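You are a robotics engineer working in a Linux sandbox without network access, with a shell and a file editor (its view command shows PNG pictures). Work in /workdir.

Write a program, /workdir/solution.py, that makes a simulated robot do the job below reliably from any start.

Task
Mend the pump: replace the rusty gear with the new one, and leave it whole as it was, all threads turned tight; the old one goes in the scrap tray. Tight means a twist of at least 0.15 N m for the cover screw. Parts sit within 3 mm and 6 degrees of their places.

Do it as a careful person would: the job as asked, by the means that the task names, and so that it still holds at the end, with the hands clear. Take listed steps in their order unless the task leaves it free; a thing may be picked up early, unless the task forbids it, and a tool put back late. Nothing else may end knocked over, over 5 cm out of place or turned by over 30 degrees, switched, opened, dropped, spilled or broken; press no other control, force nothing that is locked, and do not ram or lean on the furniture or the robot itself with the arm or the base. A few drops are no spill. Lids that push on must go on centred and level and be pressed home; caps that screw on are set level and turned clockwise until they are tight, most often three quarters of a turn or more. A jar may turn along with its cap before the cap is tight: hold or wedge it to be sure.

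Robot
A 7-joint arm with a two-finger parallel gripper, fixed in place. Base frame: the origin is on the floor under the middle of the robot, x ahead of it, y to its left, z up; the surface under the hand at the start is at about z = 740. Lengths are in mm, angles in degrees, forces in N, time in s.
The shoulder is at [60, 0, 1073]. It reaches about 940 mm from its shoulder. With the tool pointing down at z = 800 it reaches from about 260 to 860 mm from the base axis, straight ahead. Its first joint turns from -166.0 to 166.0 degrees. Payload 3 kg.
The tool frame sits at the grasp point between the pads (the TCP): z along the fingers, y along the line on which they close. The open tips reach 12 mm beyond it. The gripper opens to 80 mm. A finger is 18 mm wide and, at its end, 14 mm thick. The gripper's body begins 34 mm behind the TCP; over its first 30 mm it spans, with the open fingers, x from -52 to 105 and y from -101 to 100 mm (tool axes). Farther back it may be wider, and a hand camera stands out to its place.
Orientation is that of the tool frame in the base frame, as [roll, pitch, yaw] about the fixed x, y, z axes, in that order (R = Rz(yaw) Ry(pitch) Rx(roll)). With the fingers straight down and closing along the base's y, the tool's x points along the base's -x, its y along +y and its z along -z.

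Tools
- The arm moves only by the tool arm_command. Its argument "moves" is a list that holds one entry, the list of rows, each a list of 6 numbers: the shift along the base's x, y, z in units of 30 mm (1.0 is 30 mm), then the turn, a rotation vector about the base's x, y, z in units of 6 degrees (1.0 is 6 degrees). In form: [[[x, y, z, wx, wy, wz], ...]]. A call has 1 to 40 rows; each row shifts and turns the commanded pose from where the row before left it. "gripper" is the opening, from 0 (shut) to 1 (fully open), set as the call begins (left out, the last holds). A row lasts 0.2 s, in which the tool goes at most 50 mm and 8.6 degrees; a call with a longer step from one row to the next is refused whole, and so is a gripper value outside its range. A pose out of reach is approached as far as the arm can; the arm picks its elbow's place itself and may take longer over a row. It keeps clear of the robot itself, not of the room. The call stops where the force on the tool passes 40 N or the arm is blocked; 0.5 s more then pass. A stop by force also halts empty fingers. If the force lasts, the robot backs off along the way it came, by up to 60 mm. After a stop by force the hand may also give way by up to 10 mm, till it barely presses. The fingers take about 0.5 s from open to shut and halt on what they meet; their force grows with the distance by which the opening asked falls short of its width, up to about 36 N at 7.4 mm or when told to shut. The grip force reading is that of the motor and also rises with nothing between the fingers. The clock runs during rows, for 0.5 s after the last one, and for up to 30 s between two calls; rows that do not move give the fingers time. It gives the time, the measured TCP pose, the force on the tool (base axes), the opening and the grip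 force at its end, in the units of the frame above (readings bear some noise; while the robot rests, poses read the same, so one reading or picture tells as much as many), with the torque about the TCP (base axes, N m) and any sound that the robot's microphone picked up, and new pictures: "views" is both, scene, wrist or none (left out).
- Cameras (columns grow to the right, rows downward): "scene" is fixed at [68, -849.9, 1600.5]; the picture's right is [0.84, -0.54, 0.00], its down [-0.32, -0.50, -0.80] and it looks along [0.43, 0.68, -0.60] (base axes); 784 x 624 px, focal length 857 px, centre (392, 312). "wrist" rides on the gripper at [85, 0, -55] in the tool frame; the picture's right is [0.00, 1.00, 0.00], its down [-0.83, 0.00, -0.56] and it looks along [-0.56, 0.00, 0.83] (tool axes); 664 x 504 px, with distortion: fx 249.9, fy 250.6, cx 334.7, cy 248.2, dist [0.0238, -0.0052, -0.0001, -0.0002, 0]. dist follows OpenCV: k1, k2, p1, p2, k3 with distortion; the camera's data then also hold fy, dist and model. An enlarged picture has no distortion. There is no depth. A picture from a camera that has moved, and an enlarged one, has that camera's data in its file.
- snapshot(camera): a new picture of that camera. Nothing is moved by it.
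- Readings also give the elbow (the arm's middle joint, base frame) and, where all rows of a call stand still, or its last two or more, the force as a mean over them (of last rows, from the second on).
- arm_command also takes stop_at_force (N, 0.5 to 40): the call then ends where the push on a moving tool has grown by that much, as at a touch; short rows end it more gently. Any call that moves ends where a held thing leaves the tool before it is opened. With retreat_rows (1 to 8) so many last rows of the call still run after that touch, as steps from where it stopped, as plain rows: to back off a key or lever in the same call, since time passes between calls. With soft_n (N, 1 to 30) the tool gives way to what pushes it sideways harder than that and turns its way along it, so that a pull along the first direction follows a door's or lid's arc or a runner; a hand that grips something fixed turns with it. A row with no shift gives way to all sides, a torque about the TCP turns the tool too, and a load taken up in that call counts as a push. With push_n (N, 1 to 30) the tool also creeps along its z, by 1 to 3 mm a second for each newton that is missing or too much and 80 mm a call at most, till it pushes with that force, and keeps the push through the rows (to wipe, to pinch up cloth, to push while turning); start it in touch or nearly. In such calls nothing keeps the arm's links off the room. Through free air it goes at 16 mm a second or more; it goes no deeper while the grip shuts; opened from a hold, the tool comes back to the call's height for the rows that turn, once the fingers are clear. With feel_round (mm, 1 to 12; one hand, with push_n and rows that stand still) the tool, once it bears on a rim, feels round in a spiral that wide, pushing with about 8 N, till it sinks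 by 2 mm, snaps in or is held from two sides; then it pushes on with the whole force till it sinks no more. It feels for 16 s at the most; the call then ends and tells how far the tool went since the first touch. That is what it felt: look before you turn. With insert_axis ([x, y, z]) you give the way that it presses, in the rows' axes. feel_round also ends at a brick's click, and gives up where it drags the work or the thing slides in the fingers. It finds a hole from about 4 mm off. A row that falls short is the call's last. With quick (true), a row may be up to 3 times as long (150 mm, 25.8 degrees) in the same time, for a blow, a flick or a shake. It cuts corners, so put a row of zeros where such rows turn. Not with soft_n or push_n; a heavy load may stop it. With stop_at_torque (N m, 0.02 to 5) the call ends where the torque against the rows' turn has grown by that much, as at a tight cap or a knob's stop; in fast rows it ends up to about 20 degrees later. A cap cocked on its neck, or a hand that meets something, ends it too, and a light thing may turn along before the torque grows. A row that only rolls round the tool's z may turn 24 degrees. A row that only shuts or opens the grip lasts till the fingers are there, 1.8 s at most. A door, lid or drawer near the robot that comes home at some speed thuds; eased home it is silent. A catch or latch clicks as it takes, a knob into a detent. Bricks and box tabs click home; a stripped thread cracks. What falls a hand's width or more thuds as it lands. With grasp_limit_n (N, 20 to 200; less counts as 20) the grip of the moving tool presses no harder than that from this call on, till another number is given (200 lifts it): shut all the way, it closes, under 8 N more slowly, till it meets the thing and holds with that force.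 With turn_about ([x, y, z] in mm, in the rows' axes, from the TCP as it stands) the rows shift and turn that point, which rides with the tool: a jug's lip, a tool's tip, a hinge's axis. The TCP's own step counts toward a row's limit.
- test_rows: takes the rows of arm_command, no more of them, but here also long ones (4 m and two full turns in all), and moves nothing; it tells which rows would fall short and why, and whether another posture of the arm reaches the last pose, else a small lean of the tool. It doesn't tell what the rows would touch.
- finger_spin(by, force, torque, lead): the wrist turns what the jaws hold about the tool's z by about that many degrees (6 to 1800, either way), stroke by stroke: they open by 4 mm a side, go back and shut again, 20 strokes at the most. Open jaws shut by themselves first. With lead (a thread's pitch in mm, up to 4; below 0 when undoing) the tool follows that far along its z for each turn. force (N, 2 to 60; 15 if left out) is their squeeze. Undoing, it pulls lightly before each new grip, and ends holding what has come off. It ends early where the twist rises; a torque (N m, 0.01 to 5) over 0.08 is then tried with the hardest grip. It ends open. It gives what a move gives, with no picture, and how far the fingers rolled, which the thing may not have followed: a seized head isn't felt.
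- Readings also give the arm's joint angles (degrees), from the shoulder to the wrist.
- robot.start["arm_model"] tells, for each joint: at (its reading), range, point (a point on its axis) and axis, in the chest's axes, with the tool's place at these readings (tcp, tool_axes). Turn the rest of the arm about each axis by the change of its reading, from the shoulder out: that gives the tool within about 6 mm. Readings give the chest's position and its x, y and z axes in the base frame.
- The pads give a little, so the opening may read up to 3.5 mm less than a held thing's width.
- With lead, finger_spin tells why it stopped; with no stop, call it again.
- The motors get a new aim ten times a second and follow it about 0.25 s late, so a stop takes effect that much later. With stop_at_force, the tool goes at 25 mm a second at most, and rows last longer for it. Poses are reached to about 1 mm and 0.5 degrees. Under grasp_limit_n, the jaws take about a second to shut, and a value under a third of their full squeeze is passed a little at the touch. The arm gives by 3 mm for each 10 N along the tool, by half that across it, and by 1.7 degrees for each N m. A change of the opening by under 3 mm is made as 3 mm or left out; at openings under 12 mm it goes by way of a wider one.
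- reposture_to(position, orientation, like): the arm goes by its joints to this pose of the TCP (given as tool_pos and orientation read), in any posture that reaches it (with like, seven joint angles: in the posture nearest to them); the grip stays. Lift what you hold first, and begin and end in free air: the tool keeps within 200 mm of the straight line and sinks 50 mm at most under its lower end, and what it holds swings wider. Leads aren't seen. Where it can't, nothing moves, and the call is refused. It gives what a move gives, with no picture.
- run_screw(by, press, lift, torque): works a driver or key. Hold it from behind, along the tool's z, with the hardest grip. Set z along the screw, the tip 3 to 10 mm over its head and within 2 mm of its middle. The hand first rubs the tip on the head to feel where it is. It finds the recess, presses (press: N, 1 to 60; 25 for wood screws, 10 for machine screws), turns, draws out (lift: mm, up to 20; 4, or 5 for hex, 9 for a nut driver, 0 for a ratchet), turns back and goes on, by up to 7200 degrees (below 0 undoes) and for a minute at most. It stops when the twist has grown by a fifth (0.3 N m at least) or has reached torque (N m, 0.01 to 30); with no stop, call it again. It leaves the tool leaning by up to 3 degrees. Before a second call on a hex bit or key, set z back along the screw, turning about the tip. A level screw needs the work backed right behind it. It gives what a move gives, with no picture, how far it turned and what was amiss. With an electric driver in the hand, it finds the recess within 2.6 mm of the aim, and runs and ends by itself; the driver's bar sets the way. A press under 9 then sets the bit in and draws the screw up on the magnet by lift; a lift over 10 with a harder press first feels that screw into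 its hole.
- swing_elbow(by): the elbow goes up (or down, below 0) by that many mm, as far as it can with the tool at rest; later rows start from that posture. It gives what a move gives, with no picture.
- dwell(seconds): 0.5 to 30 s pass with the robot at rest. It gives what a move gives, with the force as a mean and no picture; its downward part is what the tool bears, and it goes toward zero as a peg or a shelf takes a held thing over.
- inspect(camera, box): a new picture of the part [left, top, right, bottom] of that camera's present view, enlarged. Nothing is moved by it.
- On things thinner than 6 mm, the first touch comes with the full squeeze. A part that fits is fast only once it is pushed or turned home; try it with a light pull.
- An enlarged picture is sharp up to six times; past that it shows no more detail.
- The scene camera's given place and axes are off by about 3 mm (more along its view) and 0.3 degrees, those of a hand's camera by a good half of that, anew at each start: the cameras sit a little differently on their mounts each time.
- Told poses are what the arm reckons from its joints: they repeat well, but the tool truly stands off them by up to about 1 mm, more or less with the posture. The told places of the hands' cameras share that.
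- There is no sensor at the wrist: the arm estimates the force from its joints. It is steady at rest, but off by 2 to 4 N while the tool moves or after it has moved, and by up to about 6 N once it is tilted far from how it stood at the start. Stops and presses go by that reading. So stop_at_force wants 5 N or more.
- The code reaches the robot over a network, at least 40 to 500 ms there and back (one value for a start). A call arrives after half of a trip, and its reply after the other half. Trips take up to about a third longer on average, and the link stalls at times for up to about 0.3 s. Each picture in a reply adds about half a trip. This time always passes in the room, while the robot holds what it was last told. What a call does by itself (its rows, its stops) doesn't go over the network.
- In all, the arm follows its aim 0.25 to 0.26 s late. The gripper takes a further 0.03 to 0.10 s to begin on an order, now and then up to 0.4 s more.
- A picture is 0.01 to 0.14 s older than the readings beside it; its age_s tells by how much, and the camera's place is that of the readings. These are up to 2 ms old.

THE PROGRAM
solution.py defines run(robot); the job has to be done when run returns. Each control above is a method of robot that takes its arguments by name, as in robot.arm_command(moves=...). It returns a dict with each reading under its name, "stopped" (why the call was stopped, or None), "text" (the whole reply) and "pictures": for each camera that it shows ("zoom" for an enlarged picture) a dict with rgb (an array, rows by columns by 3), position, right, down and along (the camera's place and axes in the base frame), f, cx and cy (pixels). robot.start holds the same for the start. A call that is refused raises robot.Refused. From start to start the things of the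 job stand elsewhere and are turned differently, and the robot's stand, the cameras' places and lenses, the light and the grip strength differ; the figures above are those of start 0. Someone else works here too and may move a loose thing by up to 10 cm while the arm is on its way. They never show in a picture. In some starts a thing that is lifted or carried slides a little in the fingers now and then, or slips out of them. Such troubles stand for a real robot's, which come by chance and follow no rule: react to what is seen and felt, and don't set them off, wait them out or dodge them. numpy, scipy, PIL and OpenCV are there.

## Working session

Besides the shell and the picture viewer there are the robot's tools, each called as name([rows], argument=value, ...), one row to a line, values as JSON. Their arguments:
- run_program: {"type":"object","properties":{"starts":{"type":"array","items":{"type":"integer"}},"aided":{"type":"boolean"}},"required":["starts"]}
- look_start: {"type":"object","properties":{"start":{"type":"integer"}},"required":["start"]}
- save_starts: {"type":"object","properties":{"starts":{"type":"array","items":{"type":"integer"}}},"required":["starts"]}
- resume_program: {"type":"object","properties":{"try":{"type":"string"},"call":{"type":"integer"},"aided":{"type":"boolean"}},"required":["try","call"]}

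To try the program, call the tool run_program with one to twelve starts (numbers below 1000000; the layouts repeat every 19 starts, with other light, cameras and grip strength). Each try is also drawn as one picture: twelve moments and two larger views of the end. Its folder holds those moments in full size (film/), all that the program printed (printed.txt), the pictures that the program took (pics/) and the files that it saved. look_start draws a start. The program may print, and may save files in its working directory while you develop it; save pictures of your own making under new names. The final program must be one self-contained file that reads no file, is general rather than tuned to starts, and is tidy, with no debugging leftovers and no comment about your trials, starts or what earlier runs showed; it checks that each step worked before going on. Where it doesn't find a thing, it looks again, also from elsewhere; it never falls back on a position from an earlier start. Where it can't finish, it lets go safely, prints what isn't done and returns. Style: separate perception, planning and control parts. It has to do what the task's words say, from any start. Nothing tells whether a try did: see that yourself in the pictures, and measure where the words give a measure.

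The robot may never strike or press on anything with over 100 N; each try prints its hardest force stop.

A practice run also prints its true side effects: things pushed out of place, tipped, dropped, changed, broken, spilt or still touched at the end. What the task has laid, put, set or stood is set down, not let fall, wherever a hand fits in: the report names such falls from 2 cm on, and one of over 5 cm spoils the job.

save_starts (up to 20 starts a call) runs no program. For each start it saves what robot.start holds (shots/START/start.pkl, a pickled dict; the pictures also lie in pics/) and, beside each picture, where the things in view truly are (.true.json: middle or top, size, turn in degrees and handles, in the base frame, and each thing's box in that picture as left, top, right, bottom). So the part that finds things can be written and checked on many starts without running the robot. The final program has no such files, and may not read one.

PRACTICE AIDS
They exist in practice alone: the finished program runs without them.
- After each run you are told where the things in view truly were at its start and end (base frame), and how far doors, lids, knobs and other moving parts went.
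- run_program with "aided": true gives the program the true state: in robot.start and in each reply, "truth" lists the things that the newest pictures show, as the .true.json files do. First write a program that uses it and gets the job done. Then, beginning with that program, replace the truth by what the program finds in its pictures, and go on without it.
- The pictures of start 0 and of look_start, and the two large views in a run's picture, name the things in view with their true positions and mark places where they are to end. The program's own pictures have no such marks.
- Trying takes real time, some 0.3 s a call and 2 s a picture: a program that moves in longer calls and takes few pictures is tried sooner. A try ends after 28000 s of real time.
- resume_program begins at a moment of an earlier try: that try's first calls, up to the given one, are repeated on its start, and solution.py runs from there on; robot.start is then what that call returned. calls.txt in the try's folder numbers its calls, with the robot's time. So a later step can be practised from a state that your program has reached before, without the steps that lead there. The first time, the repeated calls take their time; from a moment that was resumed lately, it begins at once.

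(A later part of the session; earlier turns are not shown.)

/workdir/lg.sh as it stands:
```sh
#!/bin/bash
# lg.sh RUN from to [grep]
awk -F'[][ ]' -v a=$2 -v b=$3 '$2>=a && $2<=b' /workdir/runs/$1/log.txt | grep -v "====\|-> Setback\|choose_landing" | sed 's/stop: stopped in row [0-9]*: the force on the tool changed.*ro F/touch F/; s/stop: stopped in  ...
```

```bash
cd /workdir; for s in 70 72 73 74 75 76 77 79 80 81; do echo "== $s"; grep "DROP\|left the tool" runs/024_start$s/log.txt | sed 's/pump cover[^;]*;*//; s/gap [0-9.]*//; s/ yaw [-0-9.]*//' | tr -s ' ' | cut -c1-150; done; echo; ./lg.sh 024_start73 180 290 | head -40
```

```text
== 70
[193 405s] DROP rusty gear from P[-13.7 -65.3 29. ] tilt 0.7 -> new gear P[ 103. -132. -26.] t0; rusty gear P[-15. -69. -16.] t0
[245 498s] DROP new gear from P[ 12.2 -28.7 28.7] tilt 0.3 -> new gear P[ -0. -13. 6.] t39; rusty gear P[ -71. -269. -22.] t0
== 72
[176 385s] DROP rusty gear from P[ -2.1 -22.2 58.8] tilt 0.6 -> new gear P[ 130. -220. -27.] t0; rusty gear P[ 2. -13. 7.] t71
[229 491s] DROP new gear from P[ 49.5 -93.6 46. ] tilt 0.4 -> new gear P[ 50. -90. -27.] t0; rusty gear P[ -74. -253. -30.] t90
== 73
[188 396s] DROP rusty gear from P[ -0.5 -15.3 48.1] tilt 0.1 -> rusty gear P[ 2. -14. 6.] t40
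== 74
[158 345s] stop: stopped in row 8: the held thing left the tool; the commanded pose is now the measured one F [1.0, 2.8, -1.8] 
[243 510s] DROP rusty gear from P[ -3.7 -25.4 45.5] tilt 1.3 -> new gear P[-50. 82. -27.] t0; rusty gear P[ 1. -14. 5.] t40
[308 641s] DROP new gear from P[ 0.2 -15.1 22.5] tilt 0.5 -> new gear P[ -2. -13. 5.] t41; rusty gear P[ -60. -152. -27.] t46
== 75
[206 437s] DROP rusty gear from P[-16.4 -83.1 14.8] tilt 0.4 -> new gear P[-93. -59. -26.] t0; rusty gear P[ 69. -129. -33.] t90
[273 568s] DROP new gear from P[-58.8 -44.3 3.2] tilt 0.7 -> new gear P[-90. -41. -33.] t90; rusty gear P[ -35. -182. -29.] t90
== 76
[195 422s] DROP rusty gear from P[ -9.6 -47.7 28.8] tilt 0.6 -> new gear P[ -48. -145. -26.] t0; rusty gear P[ -4. -154. -33.] t90
[320 689s] DROP new gear from P[ -0. -15.3 52.8] tilt 0.2 -> new gear P[ 1. -16. -8.] t0; rusty gear P[ -96. -267. -29.] t90
== 77
[190 485s] DROP rusty gear from P[ -31.7 -128.5 4.2] tilt 1.2 -> new gear P[ -77. -104. -27.] t0; rusty gear P[ -24. -118. -31.] t46
[258 644s] DROP new gear from P[-49.3 -71.7 1.3] tilt 0.3 -> new gear P[-86. -69. -34.] t90; rusty gear P[ -71. -271. -27.] t47
== 79
[180 391s] DROP rusty gear from P[-15.6 -84. 18. ] tilt 0.7 -> new gear P[ 77. -77. -27.] t0; rusty gear P[ 26. -127. -34.] t90
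[238 503s] DROP new gear from P[ 68.1 -72. -7.2] tilt 0.4 -> new gear P[ 69. -71. -27.] t0; rusty gear P[ -29. -195. -30.] t90
== 80
[188 412s] DROP rusty gear from P[ -4.6 -47.7 29.3] tilt 0.5 -> new gear P[-77. -26. -27.] t0; rusty gear P[ -16. -105. -34.] t90
[257 542s] DROP new gear from P[-62.3 -24.8 24.4] tilt 0.3 -> new gear P[-389. -435. -774.] t90; rusty gear P[ -22. -211. -30.] t90
== 81
[179 424s] DROP rusty gear from P[ -0.8 -20.4 59. ] tilt 1.1 -> new gear P[118. -88. -27.] t0; rusty gear P[ 2. -13. 5.] t39
[239 562s] stop: stopped in row 5: the held thing left the tool; the commanded pose is now the measured one F [0.5, 1.2, -0.8] 

[180] fit_idler 0.73 P[ -0.4 -15.1 -10.2] yaw 14.2 tilt 0.1 
[180] find_gear rusty gear | true@180 P[ 0.2 -14.2 -8.6] yaw -31.0 tilt 0 
[184] take rusty gear P[ -0.4 -15.1 13.8] yaw 86.8 tilt 0.1 width 12 gap 11.2 cost 0.0 
[185] lift True z 840.0 
[188] DROP rusty gear from P[ -0.5 -15.3 48.1] yaw 14.1 tilt 0.1 gap 0.0 -> pump cover P[-102. 86. -41.] t0; rusty gear P[ 2. -14. 6.] t40
[188] PRINT Setback: the rusty gear slipped out of the fingers.
[196] fit_idler 0.11 P[ 4.2 -14.9 12.5] yaw 12.2 tilt 0.7 
[196] fit_propped_gear 0.52 P[ -0.1 -15.5 5. ] yaw 31.8 tilt 39.6 
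[196] find_gear rusty gear | true@196 P[ 1.6 -14.2 6.4] yaw -40.0 tilt 40 
[197] find_tray 0.32 P[ -69.8 -258.9 -50. ] yaw 90.0 tilt 0.0 
[206] find_tray 0.87 P[ -69.8 -269.2 -50. ] yaw 91.3 tilt 0.0 
[209] touch F [1.4, 0.2, -0.6] gap 25.6
[209] PRINT Setback: something is in the way.
[217] fit_idler 0.11 P[ 3.6 -14.1 -3.9] yaw 0.3 tilt 0.7 
[217] fit_propped_gear 0.56 P[ -0.5 -15.3 4.9] yaw 31.2 tilt 39.0 
[217] find_gear rusty gear | true@217 P[ 1.6 -14.2 5.4] yaw -40.0 tilt 39 
[218] find_tray 0.37 P[ -59.1 -251.5 -50. ] yaw 90.1 tilt 0.0 
[227] find_tray 0.87 P[ -69.7 -268.5 -50. ] yaw 90.9 tilt 0.0 
[230] stop: stopped in row 13: the force on the tool changed by as much as was asked; the commanded pose now lies on the r F [1.0, 0.1, 1.9]
[230] PRINT Setback: something is in the way.
[238] fit_idler 0.04 P[ 2.2 -17. 11.9] yaw 26.4 tilt 0.4 
[238] fit_propped_gear 0.53 P[ -0.5 -15.3 4.7] yaw 32.0 tilt 39.6 
[238] find_gear rusty gear | true@238 P[ 1.6 -14.2 5.4] yaw -40.0 tilt 39 
[239] find_tray 0.72 P[ -71.5 -270.6 -50. ] yaw 89.3 tilt 0.0 
[242] stop: stopped in row 13: the force on the tool changed by as much as was asked; the commanded pose now lies on the r F [1.1, 1.2, 0.2]
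[242] PRINT Setback: something is in the way.
[250] fit_idler 0.07 P[ 3.6 -14.2 13. ] yaw 20.9 tilt 0.5 
[250] fit_propped_gear 0.50 P[ -0.5 -15.3 4.8] yaw 31.1 tilt 39.3 
[250] find_gear rusty gear | true@250 P[ 1.6 -14.2 5.4] yaw -40.0 tilt 39 
[251] find_tray 0.34 P[ -70.5 -240. -50. ] yaw 90.1 tilt 0.0 
[260] find_tray 0.87 P[ -70.1 -268.7 -50. ] yaw 90.7 tilt 0.0 
[267] LIMIT 40 N F [1.5, 0.3, -0.6] gap 51.6
[268] PRINT Setback: the arm does not reach its goal.
[276] fit_idler 0.08 P[ 2.6 -13.1 9. ] yaw 18.7 tilt 1.2 
[276] fit_propped_gear 0.47 P[ -0.5 -15.2 4.6] yaw 32.0 tilt 39.8 
[276] find_gear rusty gear | true@276 P[ 1.6 -14.2 5.4] yaw -40.0 tilt 39 
[277] find_tray 0.04 P[-244.1 160.4 -50. ] yaw 89.8 tilt 0.0 
[286] find_tray 0.86 P[ -70.7 -270.5 -50. ] yaw 92.2 tilt 0.0 
```

```bash
cd /workdir && ./lg.sh 024_start74 230 400 "Setback\|take \|LIMIT\|touch\|true@" | head -44; ./lg.sh 024_start81 170 400 "Setback"
```

```text
[234] find_gear rusty gear | true@234 P[ -0.8 -15.4 -8.8] yaw -32.0 tilt 0 
[239] take rusty gear P[ 0.3 -15.4 13.7] yaw 109.9 tilt 1.2 width 12 gap 11.6 cost 0.0 
[243] PRINT Setback: the rusty gear slipped out of the fingers.
[251] find_gear rusty gear | true@251 P[ 0.6 -14. 5.2] yaw -20.0 tilt 40 
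[257] PRINT Setback: something is in the way.
[265] find_gear rusty gear | true@265 P[ 0.6 -14. 5.2] yaw -20.0 tilt 40 
[273] LIMIT 40 N F [-3.6, -1.2, 1.8] gap 33.7
[273] take rusty gear P[ 0.5 -15.3 10.7] yaw 65.9 tilt 0.0 width 35 gap 33.7 cost 3.3 
[282] touch F [0.1, 3.3, -0.3] gap 33.7
[290] find_gear rusty gear | true@290 P[ -59.6 -151.9 -26.8] yaw 13.0 tilt 46 
[297] find_gear new gear | true@297 P[-50.3 82.2 -26.8] yaw 50.0 tilt 0 
[301] take new gear P[-49.1 81.9 -4.2] yaw -49.4 tilt 0.2 width 12 gap 11.6 cost 0.0 
[308] PRINT Setback: the new gear slipped out of the fingers.
[316] find_gear new gear | true@316 P[ -1.5 -13.3 5.2] yaw -140.0 tilt 41 
[319] PRINT Setback: something is in the way.
[327] find_gear new gear | true@327 P[ -1.5 -13.3 5.2] yaw -140.0 tilt 41 
[330] PRINT Setback: something is in the way.
[338] find_gear new gear | true@338 P[ -1.5 -13.3 5.2] yaw -140.0 tilt 41 
[341] PRINT Setback: something is in the way.
[349] find_gear new gear | true@349 P[ -1.5 -13.3 5.2] yaw -140.0 tilt 41 
[355] PRINT Setback: something is in the way.
[363] find_gear new gear | true@363 P[ -1.5 -13.3 5.2] yaw -140.0 tilt 41 
[366] LIMIT 40 N F [0.5, 1.9, 0.9] gap 49.0
[366] PRINT Setback: something is in the way.
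[398] find_gear new gear | true@398 P[ -1.5 -13.3 5.2] yaw -140.0 tilt 41 
[179] PRINT Setback: the rusty gear slipped out of the fingers.
[194] PRINT Setback: the arm does not reach its goal.
[239] PRINT Setback: the new gear slipped out of the fingers.
```

```bash
cd /workdir; ls; wc -l src/*.py; cat mk.sh mkdrop.sh lg.sh; cat src/a_geometry.py
```

```text
base.py
dev.py
devhooks.py
edit.py
exp
lg.sh
mk.sh
mkdrop.sh
mont.py
pics
rec.py
runs
rv.py
shots
solution.py
src
start0
  306 src/a_geometry.py
  390 src/b_perception.py
  244 src/c_planning.py
  242 src/d_control.py
  343 src/e_job.py
 1525 total
#!/bin/bash
# ./mk.sh [final | extra.py]
cd /workdir
if [ "$1" = final ]; then cat src/*.py > solution.py; else cat src/*.py devhooks.py $1 > solution.py; fi
python -c "import solution" && wc -l solution.py
#!/bin/bash
sed "s/PLAN_HERE/$1/" /workdir/exp/drop.py > /tmp/drop_exp.py; /workdir/mk.sh /tmp/drop_exp.py
#!/bin/bash
# lg.sh RUN from to [grep]
awk -F'[][ ]' -v a=$2 -v b=$3 '$2>=a && $2<=b' /workdir/runs/$1/log.txt | grep -v "====\|-> Setback\|choose_landing" | sed 's/stop: stopped in row [0-9]*: the force on the tool changed.*ro F/touch F/; s/stop: stopped in row [0-9]*: it sank.*o F/sank F/; s/stop: stopped in row [0-9]*: the force on the tool passed its limit at/LIMIT/; s/(the readings.* F/F/; s/ [0-9]*s\]/]/; s/([0-9]*c)//' | tr -s ' ' | grep "${4:-.}" | cut -c1-${5:-140}
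"""Mend the gear pump: cover off, rusty gear to the scrap tray, new gear in, cover on, screws tight.

Lengths are in mm, angles in degrees and forces in N; places are in the robot's base frame.
"""
from collections import namedtuple

import cv2
import numpy as np
from scipy import ndimage
from scipy.optimize import least_squares
from scipy.spatial.transform import Rotation

# ======================================================================================
# Geometry and the shapes of the parts
# ======================================================================================

X, Y, Z = np.eye(3)


def wrap(angle, period=360.0):
    return (angle + period / 2) % period - period / 2


def unit(vectors):
    return vectors / np.maximum(np.linalg.norm(vectors, axis=-1, keepdims=True), 1e-9)


def turn(rotation_vector):
    return Rotation.from_rotvec(rotation_vector, degrees=True).as_matrix()


def turn_vector(matrix):
    return Rotation.from_matrix(matrix).as_rotvec(degrees=True)


def bearing(vector):
    return float(np.degrees(np.arctan2(vector[1], vector[0])))


def level_distance(a, b):
    return float(np.hypot(a[0] - b[0], a[1] - b[1]))


def lattice(*axes):
    return np.stack(np.meshgrid(*axes, indexing="ij"), -1).reshape(-1, len(axes)).astype(float)


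def spread(half, step):
    return step * np.arange(-int(half / step), int(half / step) + 1)


class Pose:
    """A rigid placement; calling it maps points from its own frame to the outer one."""

    def __init__(self, t=(0, 0, 0), R=np.eye(3)):
        self.t, self.R = np.array(t, float), R

    def __call__(self, points):
        return np.asarray(points, float) @ self.R.T + self.t

    def __mul__(self, inner):
        return Pose(self(inner.t), self.R @ inner.R)

    def inverse(self):
        return Pose(-self.t @ self.R, self.R.T)

    def nudged(self, shift=(0, 0, 0), rotation=(0, 0, 0)):
        return Pose(self.t + shift, turn(rotation) @ self.R)

    @property
    def axis(self):
        return self.R[:, 2]

    @property
    def tilt(self):
        return float(np.degrees(np.arccos(np.clip(self.R[2, 2], -1, 1))))

    @property
    def yaw(self):
        """The turn about the vertical, tilt apart."""
        return bearing((self.R[0, 0] + self.R[1, 1], self.R[1, 0] - self.R[0, 1]))


def levelled(pose, pivot):
    """The pose swung about a pivot until it stands level."""
    upright = turn(Z * pose.yaw)
    return Pose(pivot + upright @ pose.R.T @ (pose.t - pivot), upright)


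def circle(radius, centre=(0, 0), corners=24):
    angles = np.linspace(0, 2 * np.pi, corners, endpoint=False)
    return np.add(centre, radius * np.c_[np.cos(angles), np.sin(angles)])


def rectangle(half_x, half_y, cut=0.0):
    """An anticlockwise outline, its corners cut off by the given amount."""
    quarter = np.array([(half_x, half_y - cut), (half_x - cut, half_y)][:2 if cut else 1])
    half = np.r_[quarter, quarter[::-1] * (-1, 1)]
    return np.r_[half, -half]


def at_height(outline, z):
    return np.c_[outline, np.full(len(outline), float(z))]


class Shape:
    """A part as convex upright blocks, which hide things, and the edges that a picture shows."""

    SKIN = 0.3

    def __init__(self, spacing):
        self.spacing = spacing
        self.blocks, self.corners, self.rods = [], [], []
        self.points, self.tangents = np.zeros((0, 3)), np.zeros((0, 3))

    def block(self, outline, low, high):
        sides = unit(np.roll(outline, -1, 0) - outline)
        normals = np.r_[at_height(sides[:, ::-1] * (1, -1), 0), [Z, -Z]]
        limits = np.r_[(normals[:-2, :2] * outline).sum(1), high, -low]
        self.blocks.append((normals, limits - self.SKIN))
        self.corners.append(np.r_[at_height(outline, low), at_height(outline, high)])

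    def path(self, corners):
        points, tangents = self._sample(np.asarray(corners, float))
        self.points, self.tangents = np.r_[self.points, points], np.r_[self.tangents, tangents]

    def loop(self, outline, z):
        self.path(at_height(np.r_[outline, outline[:1]], z))

    def rod(self, centre, radius, low, high, bevel=0.0):
        self.block(circle(radius, centre), low, high - bevel)
        self.loop(circle(radius - bevel / 2, centre, 48), high - bevel / 2)
        self.rods.append((np.array(centre, float), radius, low, high - bevel))

    def _sample(self, corners):
        steps = np.diff(corners, axis=0)
        along = np.r_[0, np.cumsum(np.linalg.norm(steps, axis=1))]
        count = max(1, round(along[-1] / self.spacing))
        marks = (np.arange(count) + 0.5) * along[-1] / count
        piece = np.searchsorted(along, marks) - 1
        tangents = unit(steps)[piece]
        return corners[piece] + tangents * (marks - along[piece])[:, None], tangents

    def edges(self, eye):
        """The edge points that can be seen from the eye, and their directions."""
        found = [(self.points, self.tangents)]
        for centre, radius, low, high in self.rods:
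            towards = eye[:2] - centre
            share = radius / np.linalg.norm(towards)
            for side in (1, -1) if share < 0.9 else ():
                across = side * np.sqrt(1 - share ** 2) * towards[::-1] * (-1, 1)
                limb = centre + share * (share * towards + across)
                found.append(self._sample(np.array([[*limb, low], [*limb, high]])))
        points, tangents = (np.concatenate(part) for part in zip(*found))
        seen = np.ones(len(points), bool)
        for normals, limits in self.blocks:
            slope = (eye - points) @ normals.T + 1e-9
            crossing = (limits - points @ normals.T) / slope
            enter = np.where(slope < 0, crossing, 0).max(1)
            seen &= enter >= np.where(slope > 0, crossing, 1).min(1)
        return points[seen], tangents[seen]

    def bulk(self):
        """Points over the surface, for clearances."""
        return np.concatenate([fill(corners) for corners in self.corners])


def fill(corners, step=6.0):
    """Points that fill a convex block, given as a lower outline followed by an upper one."""
    lower, upper = np.split(np.asarray(corners, float), 2)
    points = []
    for share in np.linspace(0, 1, 2 + int(np.linalg.norm(upper - lower, axis=1).max() / step)):
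        layer = lower + share * (upper - lower)
        middle = layer.mean(0)
        rings = 1 + int(np.linalg.norm(layer - middle, axis=1).max() / step) if share in (0, 1) else 1
        for a, b in zip(layer, np.roll(layer, -1, 0)):
            side = np.linspace(a, b, 1 + int(np.linalg.norm(b - a) / step), endpoint=False)
            points += [middle + (side - middle) * (1 - k / rings) for k in range(rings)]
    points = np.concatenate(points)
    return points[np.unique(np.round(points / (step / 2)), axis=0, return_index=True)[1]]


# The pump's and the cover's frames coincide when the cover is on: the origin is the middle of the
# joint face and y points to the drive shaft. A gear's origin is the middle of its teeth.
TABLE_Z = 740.0
BODY_HEIGHT = 50.0
COVER_OUTLINE, COVER_WIDTH, COVER_HEIGHT = rectangle(29, 50, 5), 58.0, 20.0
SHAFT, IDLER, SHAFT_HEIGHT = np.array([0.0, 15.0]), np.array([0.0, -15.0]), 42.0
SCREWS = np.array([(-19.0, -39.0), (19.0, -39.0), (19.0, 39.0), (-19.0, 39.0)])
HEAD_RADIUS, HEAD_HEIGHT, SCREW_PITCH, SCREW_TRAVEL = 6.5, 8.0, 1.25, 5.0
GEAR_RADIUS, GEAR_ROOT, GEAR_FACE, TOOTH_PITCH = 17.3, 11.5, 10.0, 30.0
STUB_RADIUS, GEAR_FOOT, GEAR_TOP = 6.0, 22.0, 26.0
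TRAY_HALF, TRAY_HEIGHT, TRAY_FLOOR = (65.0, 50.0), 25.0, 4.0
TOOTH = np.array([(11.4, -1.35), (14.3, -1.55), (17.3, -0.45), (17.3, 0.45), (14.3, 1.55), (11.4, 1.35)])
TEETH = [TOOTH @ turn(Z * TOOTH_PITCH * k)[:2, :2].T for k in range(12)]


def add_cover(shape, screw_lift):
    shape.block(COVER_OUTLINE, 0, COVER_HEIGHT)
    shape.loop(rectangle(28.85, 49.85, 5), COVER_HEIGHT - 0.15)
    shape.loop(circle(7.4, IDLER, 48), COVER_HEIGHT + 0.5)
    shape.loop(circle(7.3, SHAFT, 48), COVER_HEIGHT)
    for place in SCREWS:
        add_head(shape, place, COVER_HEIGHT + screw_lift)


def add_head(shape, place, low):
    shape.rod(place, HEAD_RADIUS, low, low + HEAD_HEIGHT, 0.6)
    shape.loop(circle(HEAD_RADIUS, place, 48), low + 0.2)


def add_body(shape):
    plate_top = 10 - BODY_HEIGHT
    shape.block(rectangle(40, 80), -BODY_HEIGHT, plate_top)
    shape.loop(rectangle(40, 80), plate_top)
    shape.block(COVER_OUTLINE, plate_top, 0)
    shape.block(rectangle(51, 9), -19, -1)
    shape.rod(SHAFT, STUB_RADIUS, 0, SHAFT_HEIGHT, 1.2)
    for place in lattice((-24, 24), (-68, 68)):
        shape.block(circle(7, place, 8), plate_top, plate_top + 7)


def cover_shape(screw_lift, spacing=2.0):
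    shape = Shape(spacing)
    add_cover(shape, screw_lift)
    return shape


def closed_pump_shape(screw_lift=0.0, spacing=2.0):
    shape = cover_shape(screw_lift, spacing)
    add_body(shape)
    return shape


def open_pump_shape():
    shape = Shape(2.0)
    add_body(shape)
    shape.loop(COVER_OUTLINE, 0)
    for place in SCREWS:
        shape.loop(circle(4.5, place, 48), -0.3)
    return shape


def gear_shape(spacing=1.5):
    shape = Shape(spacing)
    shape.block(circle(GEAR_ROOT), -GEAR_FACE, GEAR_FACE)
    for tooth in TEETH:
        shape.block(tooth, -GEAR_FACE, GEAR_FACE)
        tip = tooth[2:4].mean(0)
        shape.path([[*tip, -GEAR_FACE], [*tip, GEAR_FACE]])
    for z in (-GEAR_FACE, GEAR_FACE):
        shape.loop(np.concatenate(TEETH), z)
    shape.rod((0, 0), STUB_RADIUS, -GEAR_FOOT + 1.2, GEAR_TOP, 1.2)
    shape.loop(circle(STUB_RADIUS - 0.6, corners=48), -GEAR_FOOT + 0.6)
    return shape


def crown_shape():
    """What shows of a gear that stands in the pump."""
    shape = Shape(1.5)
    shape.loop(np.concatenate(TEETH), GEAR_FACE)
    shape.rod((0, 0), STUB_RADIUS, GEAR_FACE, GEAR_TOP, 1.2)
    return shape


def head_shape():
    shape = Shape(1.0)
    add_head(shape, (0, 0), 0.0)
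    return shape


def tray_shape():
    shape = Shape(6.0)
    shape.block(rectangle(*TRAY_HALF, 5), 0, TRAY_HEIGHT)
    shape.loop(rectangle(*TRAY_HALF, 5), TRAY_HEIGHT - 1)
    shape.loop(rectangle(TRAY_HALF[0] - 1, TRAY_HALF[1] - 1, 5), 1)
    return shape


def hand_blocks(gap):
    """The hand's convex pieces in the tool frame: body, camera, plug and fingers."""
    def layer(x, y, z):
        return [(x[0], y[0], z), (x[1], y[0], z), (x[1], y[1], z), (x[0], y[1], z)]

    blocks = [layer((-19, 19), (-101, 101), -34) + layer((-33, 33), (-103, 103), -100),
              layer((76, 106), (-15, 15), -47) + layer((40, 106), (-15, 15), -100),
              layer((-52, -20), (-25, 25), -56) + layer((-56, -20), (-25, 25), -100)]
    for side in (1, -1):
        def span(inner, outer):
            return side * (gap / 2 + inner), side * (gap / 2 + outer)
        blocks += [layer((-9, 9), span(0, 14), 12) + layer((-9, 9), span(0, 16), -10),
                   layer((-9, 9), span(3, 16), -5) + layer((-11, 11), span(15, 29), -34)]
    return np.array(blocks, float)


def hand_bulk(gap):
    return np.concatenate([fill(block, 8.0) for block in hand_blocks(gap)])


PUMP, COVER, TRAY, OLD_GEAR, NEW_GEAR = "pump", "cover", "scrap tray", "rusty gear", "new gear"
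GEAR, ROUGH_GEAR, CROWN, HEAD, TRAY_SHAPE = gear_shape(), gear_shape(3.0), crown_shape(), head_shape(), tray_shape()
BULKS = {PUMP: open_pump_shape().bulk(),
         COVER: np.r_[cover_shape(SCREW_TRAVEL).bulk(), at_height(SCREWS, -SCREW_TRAVEL)],
         TRAY: np.concatenate([fill(np.r_[at_height(wall, 0), at_height(wall, TRAY_HEIGHT)], 4.0)
                               for wall in np.stack([rectangle(*TRAY_HALF), np.roll(rectangle(*TRAY_HALF), 1, 0)], 1)]),
         OLD_GEAR: GEAR.bulk(), NEW_GEAR: GEAR.bulk()}
```

```bash
cd /workdir; cat src/c_planning.py
```

```text
# ======================================================================================
# Planning
# ======================================================================================

# `parked` is the hand's attitude for setting the thing down again, where a grasp serves only for that.
Grasp = namedtuple("Grasp", "tool width opening cost parked", defaults=[None])
Load = namedtuple("Load", "name grip gap")    # the grip is the thing's pose in the tool frame

SHOULDER = np.array([60.0, 0.0, 1073.0])
HAND_LENGTH, WRIST_OFFSET, ARM_REACH = 207.0, 88.0, 716.0
WRIST_MIDDLE, WRIST_TRAVEL = 45.0, 150.0    # the hand's yaw against the arm's bearing
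MOST_LEAN, FINGERTIP, RELEASE_TRAVEL = 32.0, 12.0, 14.0
SCREW_GRIP_HEIGHT, SCREW_OPENING = 14.5, 18.0
COVER_GRIP_HEIGHT, STUB_GRIP_HEIGHT = 16.0, 24.0
BLOCKED = 1e3


def hand_pose(place, yaw, lean=0.0):
    """The hand pointing down, its camera looking along the yaw; a lean raises the camera."""
    return Pose(place, turn(Z * yaw) @ turn(Y * (180 + lean)))


def middle_yaw(place):
    return bearing(place - SHOULDER) + WRIST_MIDDLE


def stance(tool):
    """A tool pose as numbers that can be interpolated: place, yaw within the wrist's travel, tilt."""
    upright, middle = tool.R @ turn(Y * 180), middle_yaw(tool.t)
    yaw = middle + wrap(Pose(R=upright).yaw - middle)
    return np.r_[tool.t, yaw, turn_vector(upright @ turn(-Z * yaw))[:2]]


def stance_pose(numbers):
    return hand_pose(numbers[:3], numbers[3]).nudged(rotation=(*numbers[4:], 0))


def overreach(tool):
    """How far the pose lies beyond the arm's reach; below zero it is within."""
    wrist = tool.t - HAND_LENGTH * tool.axis - SHOULDER
    along = wrist @ tool.axis
    return np.hypot(np.linalg.norm(wrist - along * tool.axis) - WRIST_OFFSET, along) - ARM_REACH


def within_reach(tool):
    inwards = unit((SHOULDER - tool.t) * (1, 1, 0))
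    return tool.nudged(inwards * max(0.0, 1.1 * overreach(tool) + 10))


def strain(tool):
    """A cost for poses near the limits of the arm."""
    twist, beyond = abs(stance(tool)[3] - middle_yaw(tool.t)), overreach(tool)
    barred = twist > WRIST_TRAVEL or beyond > 0 or tool.tilt < 180 - MOST_LEAN
    return BLOCKED * barred + max(0.0, beyond + 20) / 5 + max(0.0, twist - 110) / 20


class Terrain:
    """Heights over the bench: the things that are known, and a cautious guess at all else."""

    def __init__(self, survey):
        self.level, self.corner, self.cell = survey.level, survey.grid[0, 0], survey.CELL
        self.inland = ndimage.distance_transform_edt(survey.on_bench) * self.cell
        nearest_inland = ndimage.distance_transform_edt(self.inland < 20, return_indices=True)[1]
        heights = survey.heights()[tuple(nearest_inland)]
        depth = ndimage.distance_transform_edt(heights > self.level + 10) * self.cell
        self.clutter = np.minimum(heights, self.level + 45 + 2 * depth)
        self.things = {}

    def cells(self, points):
        index = np.rint((points[..., :2] - self.corner) / self.cell).astype(int)
        return tuple(np.moveaxis(np.clip(index, 0, len(self.clutter) - 1), -1, 0))

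    def _stamp(self, points):
        heights = np.full(self.clutter.shape, self.level)
        np.maximum.at(heights, self.cells(points), points[:, 2])
        return ndimage.grey_closing(heights, 3)

    def _widen(self, heights, margin):
        size = 2 * int(round(margin / self.cell)) + 1
        return cv2.dilate(heights, cv2.getStructuringElement(cv2.MORPH_ELLIPSE, (size, size)))

    def explain(self, points, margin):
        """Takes a recognised thing out of the clutter."""
        self.clutter[self._widen(self._stamp(points), margin) > self.level] = self.level

    def put(self, name, points):
        self.things[name] = self._stamp(points)

    def heights(self, margin, without=None):
        layers = [heights for name, heights in self.things.items() if name != without]
        return self._widen(np.max(layers + [self.clutter], 0), margin)

    def is_open(self, place):
        """Whether a lost gear could lie at the place, with nothing tall there."""
        cell = self.cells(place)
        covered = any(self.things[name][cell] > self.level for name in (PUMP, COVER))
        return self.inland[cell] > 10 and self.clutter[cell] < self.level + 65 and not covered

    def shortfall(self, heights, points):
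        """By how much each point lies under the heights."""
        return heights[self.cells(points)] - points[..., 2]

    def crowding(self, without=None):
        """A function that tells how badly a cloud of points runs into things, or comes near them."""
        maps = [(self.heights(margin, without), weight) for margin, weight in ((0, 100.0), (8, 10.0), (24, 1.0))]

        def cost(points):
            return sum(weight * np.clip(self.shortfall(heights, points) + 3, 0, 15).mean(-1)
                       for heights, weight in maps)
        return cost


def plan_flight(terrain, start, goal, bulk, margin, load=None):
    """Stances from the start to straight over the goal, clear of the terrain; a load is kept low."""
    first, last = stance(start), stance(goal)
    span = np.abs(last - first)
    line = np.linspace(first, last, 2 + int(max(np.hypot(*span[:2]) / 8, span[3:].max() / 4)))
    heights = terrain.heights(margin, load)
    floor = [numbers[2] + margin + terrain.shortfall(heights, stance_pose(numbers)(bulk)).max() for numbers in line]
    floor = ndimage.maximum_filter1d(floor, 3)
    floor = np.minimum(np.maximum.accumulate(floor), np.maximum.accumulate(floor[::-1])[::-1])
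    line[:, 2] = np.maximum(floor, min(first[2], last[2]) if load else line[:, 2])
    return np.r_[[first], line, [np.maximum(line[-1], last)]]


def plan_viewpoints(terrain, place, current, count, height=95.0):
    """Hand poses over a place that look at it from different sides, the nearest one first."""
    crowding, bulk, options = terrain.crowding(), hand_bulk(80.0), []
    fan = 75.0 * (np.arange(count) - (count - 1) / 2)
    for middle in middle_yaw(place) + spread(WRIST_TRAVEL - 5 - fan[-1], 15.0):
        tools = [within_reach(hand_pose(place + Z * height, middle + offset)) for offset in fan]
        cost = sum(crowding(tool(bulk)) for tool in tools)
        options += [(cost + 0.002 * abs(stance(order[0])[3] - stance(current)[3]), order)
                    for order in (tools, tools[::-1])]
    return min(options, key=lambda option: option[0])[1]


def plan_panorama(place, current):
    yaws = middle_yaw(place) + np.array([-135.0, -45.0, 45.0, 135.0])
    nearest_first = yaws if stance(current)[3] < yaws.mean() else yaws[::-1]
    return [within_reach(hand_pose(place, yaw)) for yaw in nearest_first]


def plan_strokes(pump, screw):
    """Where the fingers take a screw's head, and the yaws between which they miss the drive shaft."""
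    place = pump((*SCREWS[screw], COVER_HEIGHT + SCREW_GRIP_HEIGHT))
    middle, half = middle_yaw(place), WRIST_TRAVEL - 5
    to_shaft = SHAFT - SCREWS[screw]
    if np.linalg.norm(to_shaft) < 45:
        middle, half = middle + wrap(pump.yaw + bearing(to_shaft) - middle, 180), 55.0
    return place, middle - half, middle + half


def cover_grasps(cover):
    return [Grasp(cover * hand_pose(Z * COVER_GRIP_HEIGHT, yaw, lean), COVER_WIDTH, 74.0, abs(lean) / 5)
            for yaw in (90, -90) for lean in (0, 10, -10, 20, -20)]


def stub_grasps(gear):
    """Grasps by the upper stub; on a gear that leans far, the fingers close level."""
    frame = Pose(gear.t, turn(Z * bearing(gear.axis)) @ turn(Y * gear.tilt))
    yaws = range(0, 360, 15 if gear.tilt < 30 else 180)
    return [Grasp(frame * hand_pose(Z * (STUB_GRIP_HEIGHT + abs(lean) / 10), yaw, lean), 2 * STUB_RADIUS, 26.0,
                  abs(lean) / 5) for yaw in yaws for lean in (0, 12, -12, 22, -22)]


def teeth_grasps(gear, leans):
    """Grasps across the teeth, the fingers closing level and square to the gear's axis."""
    yaws = (0, 180) if 15 < gear.tilt < 165 else range(0, 360, 30)
    return [Grasp(hand_pose(gear.t + Z * rise, bearing(gear.axis) + yaw, lean), 2 * GEAR_RADIUS, opening,
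                  1 + rise / 4 + (50 - opening) / 10)
            for yaw in yaws for lean in leans for rise, opening in ((2, 50.0), (6, 42.0))]


def rough_grasps(gear):
    """Grasps from any side, good enough to move a gear that lies in a tight spot."""
    grasps = []
    for yaw in range(0, 360, 15):
        tool = hand_pose(gear.t + Z * 3, bearing(gear.axis) + yaw)
        local = (tool.inverse() * gear)(BULKS[NEW_GEAR])
        across = local[(np.abs(local[:, 0]) < 9) & (local[:, 2] < FINGERTIP), 1]
        tool = tool.nudged(tool.R[:, 1] * (across.max() + across.min()) / 2)
        grasps.append(Grasp(tool, np.ptp(across), np.ptp(across) + 12, 8 + abs(wrap(yaw, 90)) / 10, tool.R))
    return grasps


def righting_grasps(gear):
    """Grasps with which the hand can roll a toppled gear one rest nearer to upright."""
    target = max(tilt for tilt in RESTING_TILTS if tilt < gear.tilt - 10)
    grasps = []
    for angle in (gear.tilt - target, target - gear.tilt):
        for grasp in teeth_grasps(gear, [-angle / 2]):
            after = grasp.tool * Pose(R=turn(Y * angle))
            if abs((after * grasp.tool.inverse() * gear).tilt - target) < 10:
                grasps.append(grasp._replace(parked=after.R))
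    return grasps


def useful_grasps(gear):
    """Grasps that bring the new gear nearer to the pump: by the stub if it can be had, else to right it."""
    return stub_grasps(gear) if gear.tilt < 56 else righting_grasps(gear)


def choose_grasp(terrain, name, grasps, failed):
    """The grasp with most room, unlike the tool poses that have failed before."""
    crowding = terrain.crowding(name)

    def cost(grasp):
        repeats = sum(np.linalg.norm(stance(grasp.tool) - stance(tool)) < 12 for tool in failed)
        return grasp.cost + 15 * repeats + strain(grasp.tool) + crowding(grasp.tool(hand_bulk(grasp.opening)))
    return min(grasps, key=cost)


def free_places(terrain, near):
    """Places on the bench round a point, each with a cost for being far from it or near the edge."""
    places = level_shifts(204, 12.0) + near
    inland = terrain.inland[terrain.cells(places)]
    costs = np.linalg.norm((places - near)[:, :2], axis=1) / 100 + np.maximum(0, 100 - inland) / 15
    return places[inland > 50], costs[inland > 50]


def choose_landing(terrain, load, attitude, places, costs, turns, regrasps=None):
    """The place and the turn about the vertical that leave most room for a load and the hand round it.

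    Where `regrasps` gives the grasps that are wanted next, there has to be room for one of them too.
    """
    crowding, options = terrain.crowding(load.name), []

    def tightness(points):
        return crowding(places[:, None] + points[::2])

    for angle in turns:
        pose = Pose(R=turn(Z * angle) @ attitude)
        holding = Grasp(pose * load.grip.inverse(), load.gap, load.gap + RELEASE_TRAVEL, abs(wrap(angle)) / 360)
        first = costs + holding.cost + tightness(pose(BULKS[load.name])) + tightness(holding.tool(hand_bulk(holding.opening)))
        later = [grasp for grasp in regrasps(pose) if grasp.tool.tilt > 180 - MOST_LEAN] if regrasps else []
        for grasp in later or [holding]:
            totals = first + (grasp.cost + tightness(grasp.tool(hand_bulk(grasp.opening))) if later else 0)
            for index in np.argsort(totals)[:40]:
                strains = strain(holding.tool.nudged(places[index])) + strain(grasp.tool.nudged(places[index]))
                options.append((totals[index] + strains, pose.nudged(places[index])))
    return min(options, key=lambda option: option[0])[1]
```

```bash
cd /workdir; cat src/d_control.py
```

```text
# ======================================================================================
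# Control
# ======================================================================================

class Setback(Exception):
    """A step did not go as planned; the job looks again and has another go."""


class Missing(Setback):
    """A thing was sought all round and not found."""


class Arm:
    """Moves the tool and keeps its latest readings."""

    SHIFT_UNIT, TURN_UNIT, MOST_ROWS, FULL_OPENING = 30.0, 6.0, 40, 80.0
    TURN_STEP, ROLL_STEP = 8.0, 24.0

    def __init__(self, robot):
        self.robot = robot
        self._read(robot.start)

    def _read(self, reply):
        self.tool = Pose(reply["tool_pos"], Rotation.from_euler("xyz", reply["orientation"], degrees=True).as_matrix())
        self.gap, self.stopped = reply["finger_gap"], reply["stopped"]

    def send(self, rows, opening=None, **options):
        """Runs rows of a shift in mm and a turn in degrees; tells whether they ran through."""
        rows = np.array(rows, float) / np.repeat([self.SHIFT_UNIT, self.TURN_UNIT], 3)
        if opening is not None:
            options["gripper"] = float(np.clip(opening / self.FULL_OPENING, 0, 1))
        for first in range(0, len(rows), self.MOST_ROWS):
            try:
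                self._read(self.robot.arm_command(moves=[rows[first:first + self.MOST_ROWS].tolist()], **options))
            except self.robot.Refused as refusal:
                raise Setback(f"the robot refused a move: {refusal}") from refusal
            if self.stopped:
                return False
        return True

    def follow(self, stances, step, **options):
        """Goes along a line of stances by at most `step` mm a row, starting and ending gently."""
        legs = np.diff(stances, axis=0)
        effort = np.maximum(np.linalg.norm(legs[:, :3], axis=1) / step, np.linalg.norm(legs[:, 3:], axis=1) / self.TURN_STEP)
        along = np.r_[0, np.cumsum(effort + 1e-6)]
        count = int(np.ceil(along[-1]))
        pace = np.r_[0.4, np.ones(count), 0.4, 0.15] if along[-1] * step > 8 else np.ones(count)
        marks = np.r_[0, np.cumsum(pace)] * along[-1] / pace.sum()
        poses = [stance_pose(numbers) for numbers in np.array([np.interp(marks, along, c) for c in stances.T]).T]
        return self.send([np.r_[b.t - a.t, turn_vector(b.R @ a.R.T)] for a, b in zip(poses, poses[1:])], **options)

    def move(self, goal, step=20.0, **options):
        return self.follow(np.array([stance(self.tool), stance(goal)]), step, **options)

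    def miss(self, goal):
        """How far the tool is from a pose, a degree counting as a mm."""
        return np.linalg.norm(stance(goal) - stance(self.tool))

    def settle(self, goal, tolerance=0.9):
        for _ in range(3):
            if self.miss(goal) > tolerance:
                self.move(goal)
        if self.miss(goal) > 3 * tolerance:
            raise Setback("the arm does not reach its goal")

    def feel_to(self, goal, force=9.0, step=5.0):
        """Goes straight and slowly to a pose; tells whether it touched something on the way."""
        return not self.move(goal, step, stop_at_force=force)

    def grip(self, opening):
        self.send(np.zeros((1, 6)), opening)

    def roll(self, angle, shift, opening):
        """Turns the hand about the vertical, once the fingers have had time to get to the opening."""
        count = int(np.ceil(abs(angle) / self.ROLL_STEP)) or 1
        return self.send([np.zeros(6)] * 2 + [np.r_[shift, 0, 0, angle] / count] * count, opening)

    def tug(self, height):
        """Pulls up a little and goes back; tells how far the tool came."""
        low, row = self.tool.t[2], np.r_[Z * height / 2, 0, 0, 0]
        self.send([row, row])
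        rise = self.tool.t[2] - low
        self.send([-row, -row])
        return rise

    def push_down(self, force, rows=5, **options):
        self.send(np.zeros((rows, 6)), push_n=force, insert_axis=[0, 0, -1], **options)


class Eyes:
    """Takes pictures; `mounts` holds what is known of each camera's error."""

    def __init__(self, robot, arm):
        self.robot, self.arm = robot, arm
        self.mounts = {"wrist": Pose(), "scene": Pose()}
        self.wrist = self.wide().seen_from(arm.tool)

    def _view(self, picture, camera):
        return View.of(picture, self.arm.tool, self.arm.gap, self.mounts[camera])

    def wide(self, camera="wrist"):
        return self._view(self.robot.snapshot(camera=camera)["pictures"][camera], camera)

    def close(self, point, radius):
        """An enlarged wrist picture round a point."""
        point, size = self.arm.tool.inverse()(point), np.array(self.wrist.clear.shape[::-1])
        half = size * np.clip(radius * self.wrist.scale(point) / size[1], 1 / 12, 1 / 2)
        middle = np.clip(self.wrist.project(point), half, size - half)
        box = [int(value) for value in np.r_[middle - half, middle + half]]
        return self._view(self.robot.inspect(camera="wrist", box=box)["pictures"]["zoom"], "wrist")


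class Hand:
    """Takes, carries and puts things, and keeps track of where they are."""

    FREE_MARGIN, LOAD_MARGIN = 12.0, 8.0

    def __init__(self, arm, eyes):
        self.arm, self.eyes = arm, eyes
        self.terrain, self.load, self.places, self.failed_grasps = None, None, {}, []

    def note(self, name, pose):
        self.places[name] = pose
        self.terrain.put(name, pose(BULKS[name]))

    def check_load(self):
        if self.load and self.arm.gap < self.load.gap - 4:
            name, pose, self.load = self.load.name, self.arm.tool * self.load.grip, None
            self.note(name, pose)
            raise Setback(f"the {name} slipped out of the fingers")

    def fly(self, goal, opening=None):
        """Goes over the terrain to a pose, or to as near above it as is safe."""
        arm, load = self.arm, self.load
        bulk = hand_bulk(arm.gap if opening is None else opening)
        if load:
            bulk = np.r_[bulk, load.grip(BULKS[load.name])]
        path = plan_flight(self.terrain, arm.tool, goal, bulk, self.LOAD_MARGIN if load else self.FREE_MARGIN,
                           load and load.name)
        arrived = arm.follow(path, 18.0 if load else 30.0, opening=opening)
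        self.check_load()
        if not arrived or arm.miss(stance_pose(path[-1])) > 8:
            raise Setback("the arm was held up on its way")

    def lower(self, goal):
        touched = self.arm.feel_to(goal)
        self.check_load()
        if touched and self.arm.miss(goal) > 3:
            raise Setback("something is in the way")
        self.arm.settle(goal)

    def lift(self, height):
        """Raises the load; tells whether it came freely."""
        stuck = self.arm.feel_to(self.arm.tool.nudged(Z * height), force=22.0)
        self.check_load()
        return not stuck

    def take(self, name, grasps, shape):
        """Closes on a thing with the best of the grasps, after a last look that it is still there."""
        arm, pose = self.arm, self.places[name]
        grasp = choose_grasp(self.terrain, name, grasps, self.failed_grasps)
        self.failed_grasps.append(grasp.tool)
        self.fly(grasp.tool.nudged(Z * 45), grasp.opening)
        radius = np.abs(shape.points).max() + 20
        patches = [self.eyes.close(pose.t, radius).patch(pose.t, radius, 0.4)]
        if search(shape, patches, [pose], level_shifts(2, 0.5))[0].score < 0.15:
            raise Setback(f"the {name} is no longer where it was")
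        arm.settle(Pose((*grasp.tool.t[:2], arm.tool.t[2]), grasp.tool.R))
        self.lower(grasp.tool)
        arm.grip(0.0)
        if abs(arm.gap - grasp.width + 1) > 5:
            raise Setback(f"the fingers missed the {name}")
        grip = arm.tool.inverse() * pose
        self.load = Load(name, grip.nudged(Y * ((grasp.tool.inverse() * pose).t[1] - grip.t[1])), arm.gap)
        self.failed_grasps.clear()
        return grasp

    def regard_load(self):
        """Looks how the load sits in the fingers."""
        load, tool = self.load, self.arm.tool
        shape = cover_shape(0.0) if load.name == COVER else GEAR
        view = self.eyes.close(tool(load.grip.t), np.abs(shape.points).max() + 25).seen_from(tool)
        seen = fit_held(view, shape, load.grip)
        if seen.score > 0.2:
            self.load = load._replace(grip=seen.pose)

    def tool_for(self, pose):
        return pose * self.load.grip.inverse()

    def bring(self, pose, height):
        """Holds the load straight over a pose, by at least that height."""
        self.fly(self.tool_for(pose).nudged(Z * height))
        self.regard_load()
        self.fly(self.tool_for(pose).nudged(Z * height))

    def set_down(self, pose):
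        self.bring(pose, 10.0)
        for depth in (8.0, 25.0):
            touched = self.arm.feel_to(self.tool_for(pose).nudged(-Z * depth), force=6.0, step=3.0)
            self.check_load()
            if touched:
                break
        self.release()

    def park(self, attitude=None, regrasps=None):
        """Sets the load down on a free spot of the bench nearby."""
        load, level = self.load, self.terrain.level
        pose = Pose(self.arm.tool(load.grip.t), (self.arm.tool.R if attitude is None else attitude) @ load.grip.R)
        pose = Pose((*pose.t[:2], level), turn(Z * pose.yaw)) if load.name == COVER else rested(pose, level)
        places, costs = free_places(self.terrain, pose.t)
        self.set_down(choose_landing(self.terrain, load, pose.R, places, costs, range(0, 360, 45), regrasps))

    def insert(self, seats, travel):
        """Feels the load into one of the seats, from just above where it begins to engage."""
        arm = self.arm
        for seat in seats:
            self.bring(seat, travel)
            above = self.tool_for(seat).nudged(Z * travel)
            if not arm.feel_to(above):
                arm.settle(above)
            for _ in range(3):
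                self.check_load()
                arm.push_down(8.0, feel_round=3)
                left = arm.tool.t[2] - self.tool_for(seat).t[2]
                if left < 2.0:
                    break
            self.check_load()
            if left < 6.0 or not self.lift(travel + 8 - left):
                self.release()
                return
        raise Setback(f"the {self.load.name} does not go into its place")

    def release(self):
        """Opens the fingers a little and draws them up."""
        arm, load, self.load = self.arm, self.load, None
        if load:
            self.note(load.name, arm.tool * load.grip)
        arm.grip(max(arm.gap + RELEASE_TRAVEL, SCREW_OPENING))
        above = arm.tool.nudged(Z * 40)
        arm.move(within_reach(above) if overreach(arm.tool) > 10 else above, step=12.0)
```

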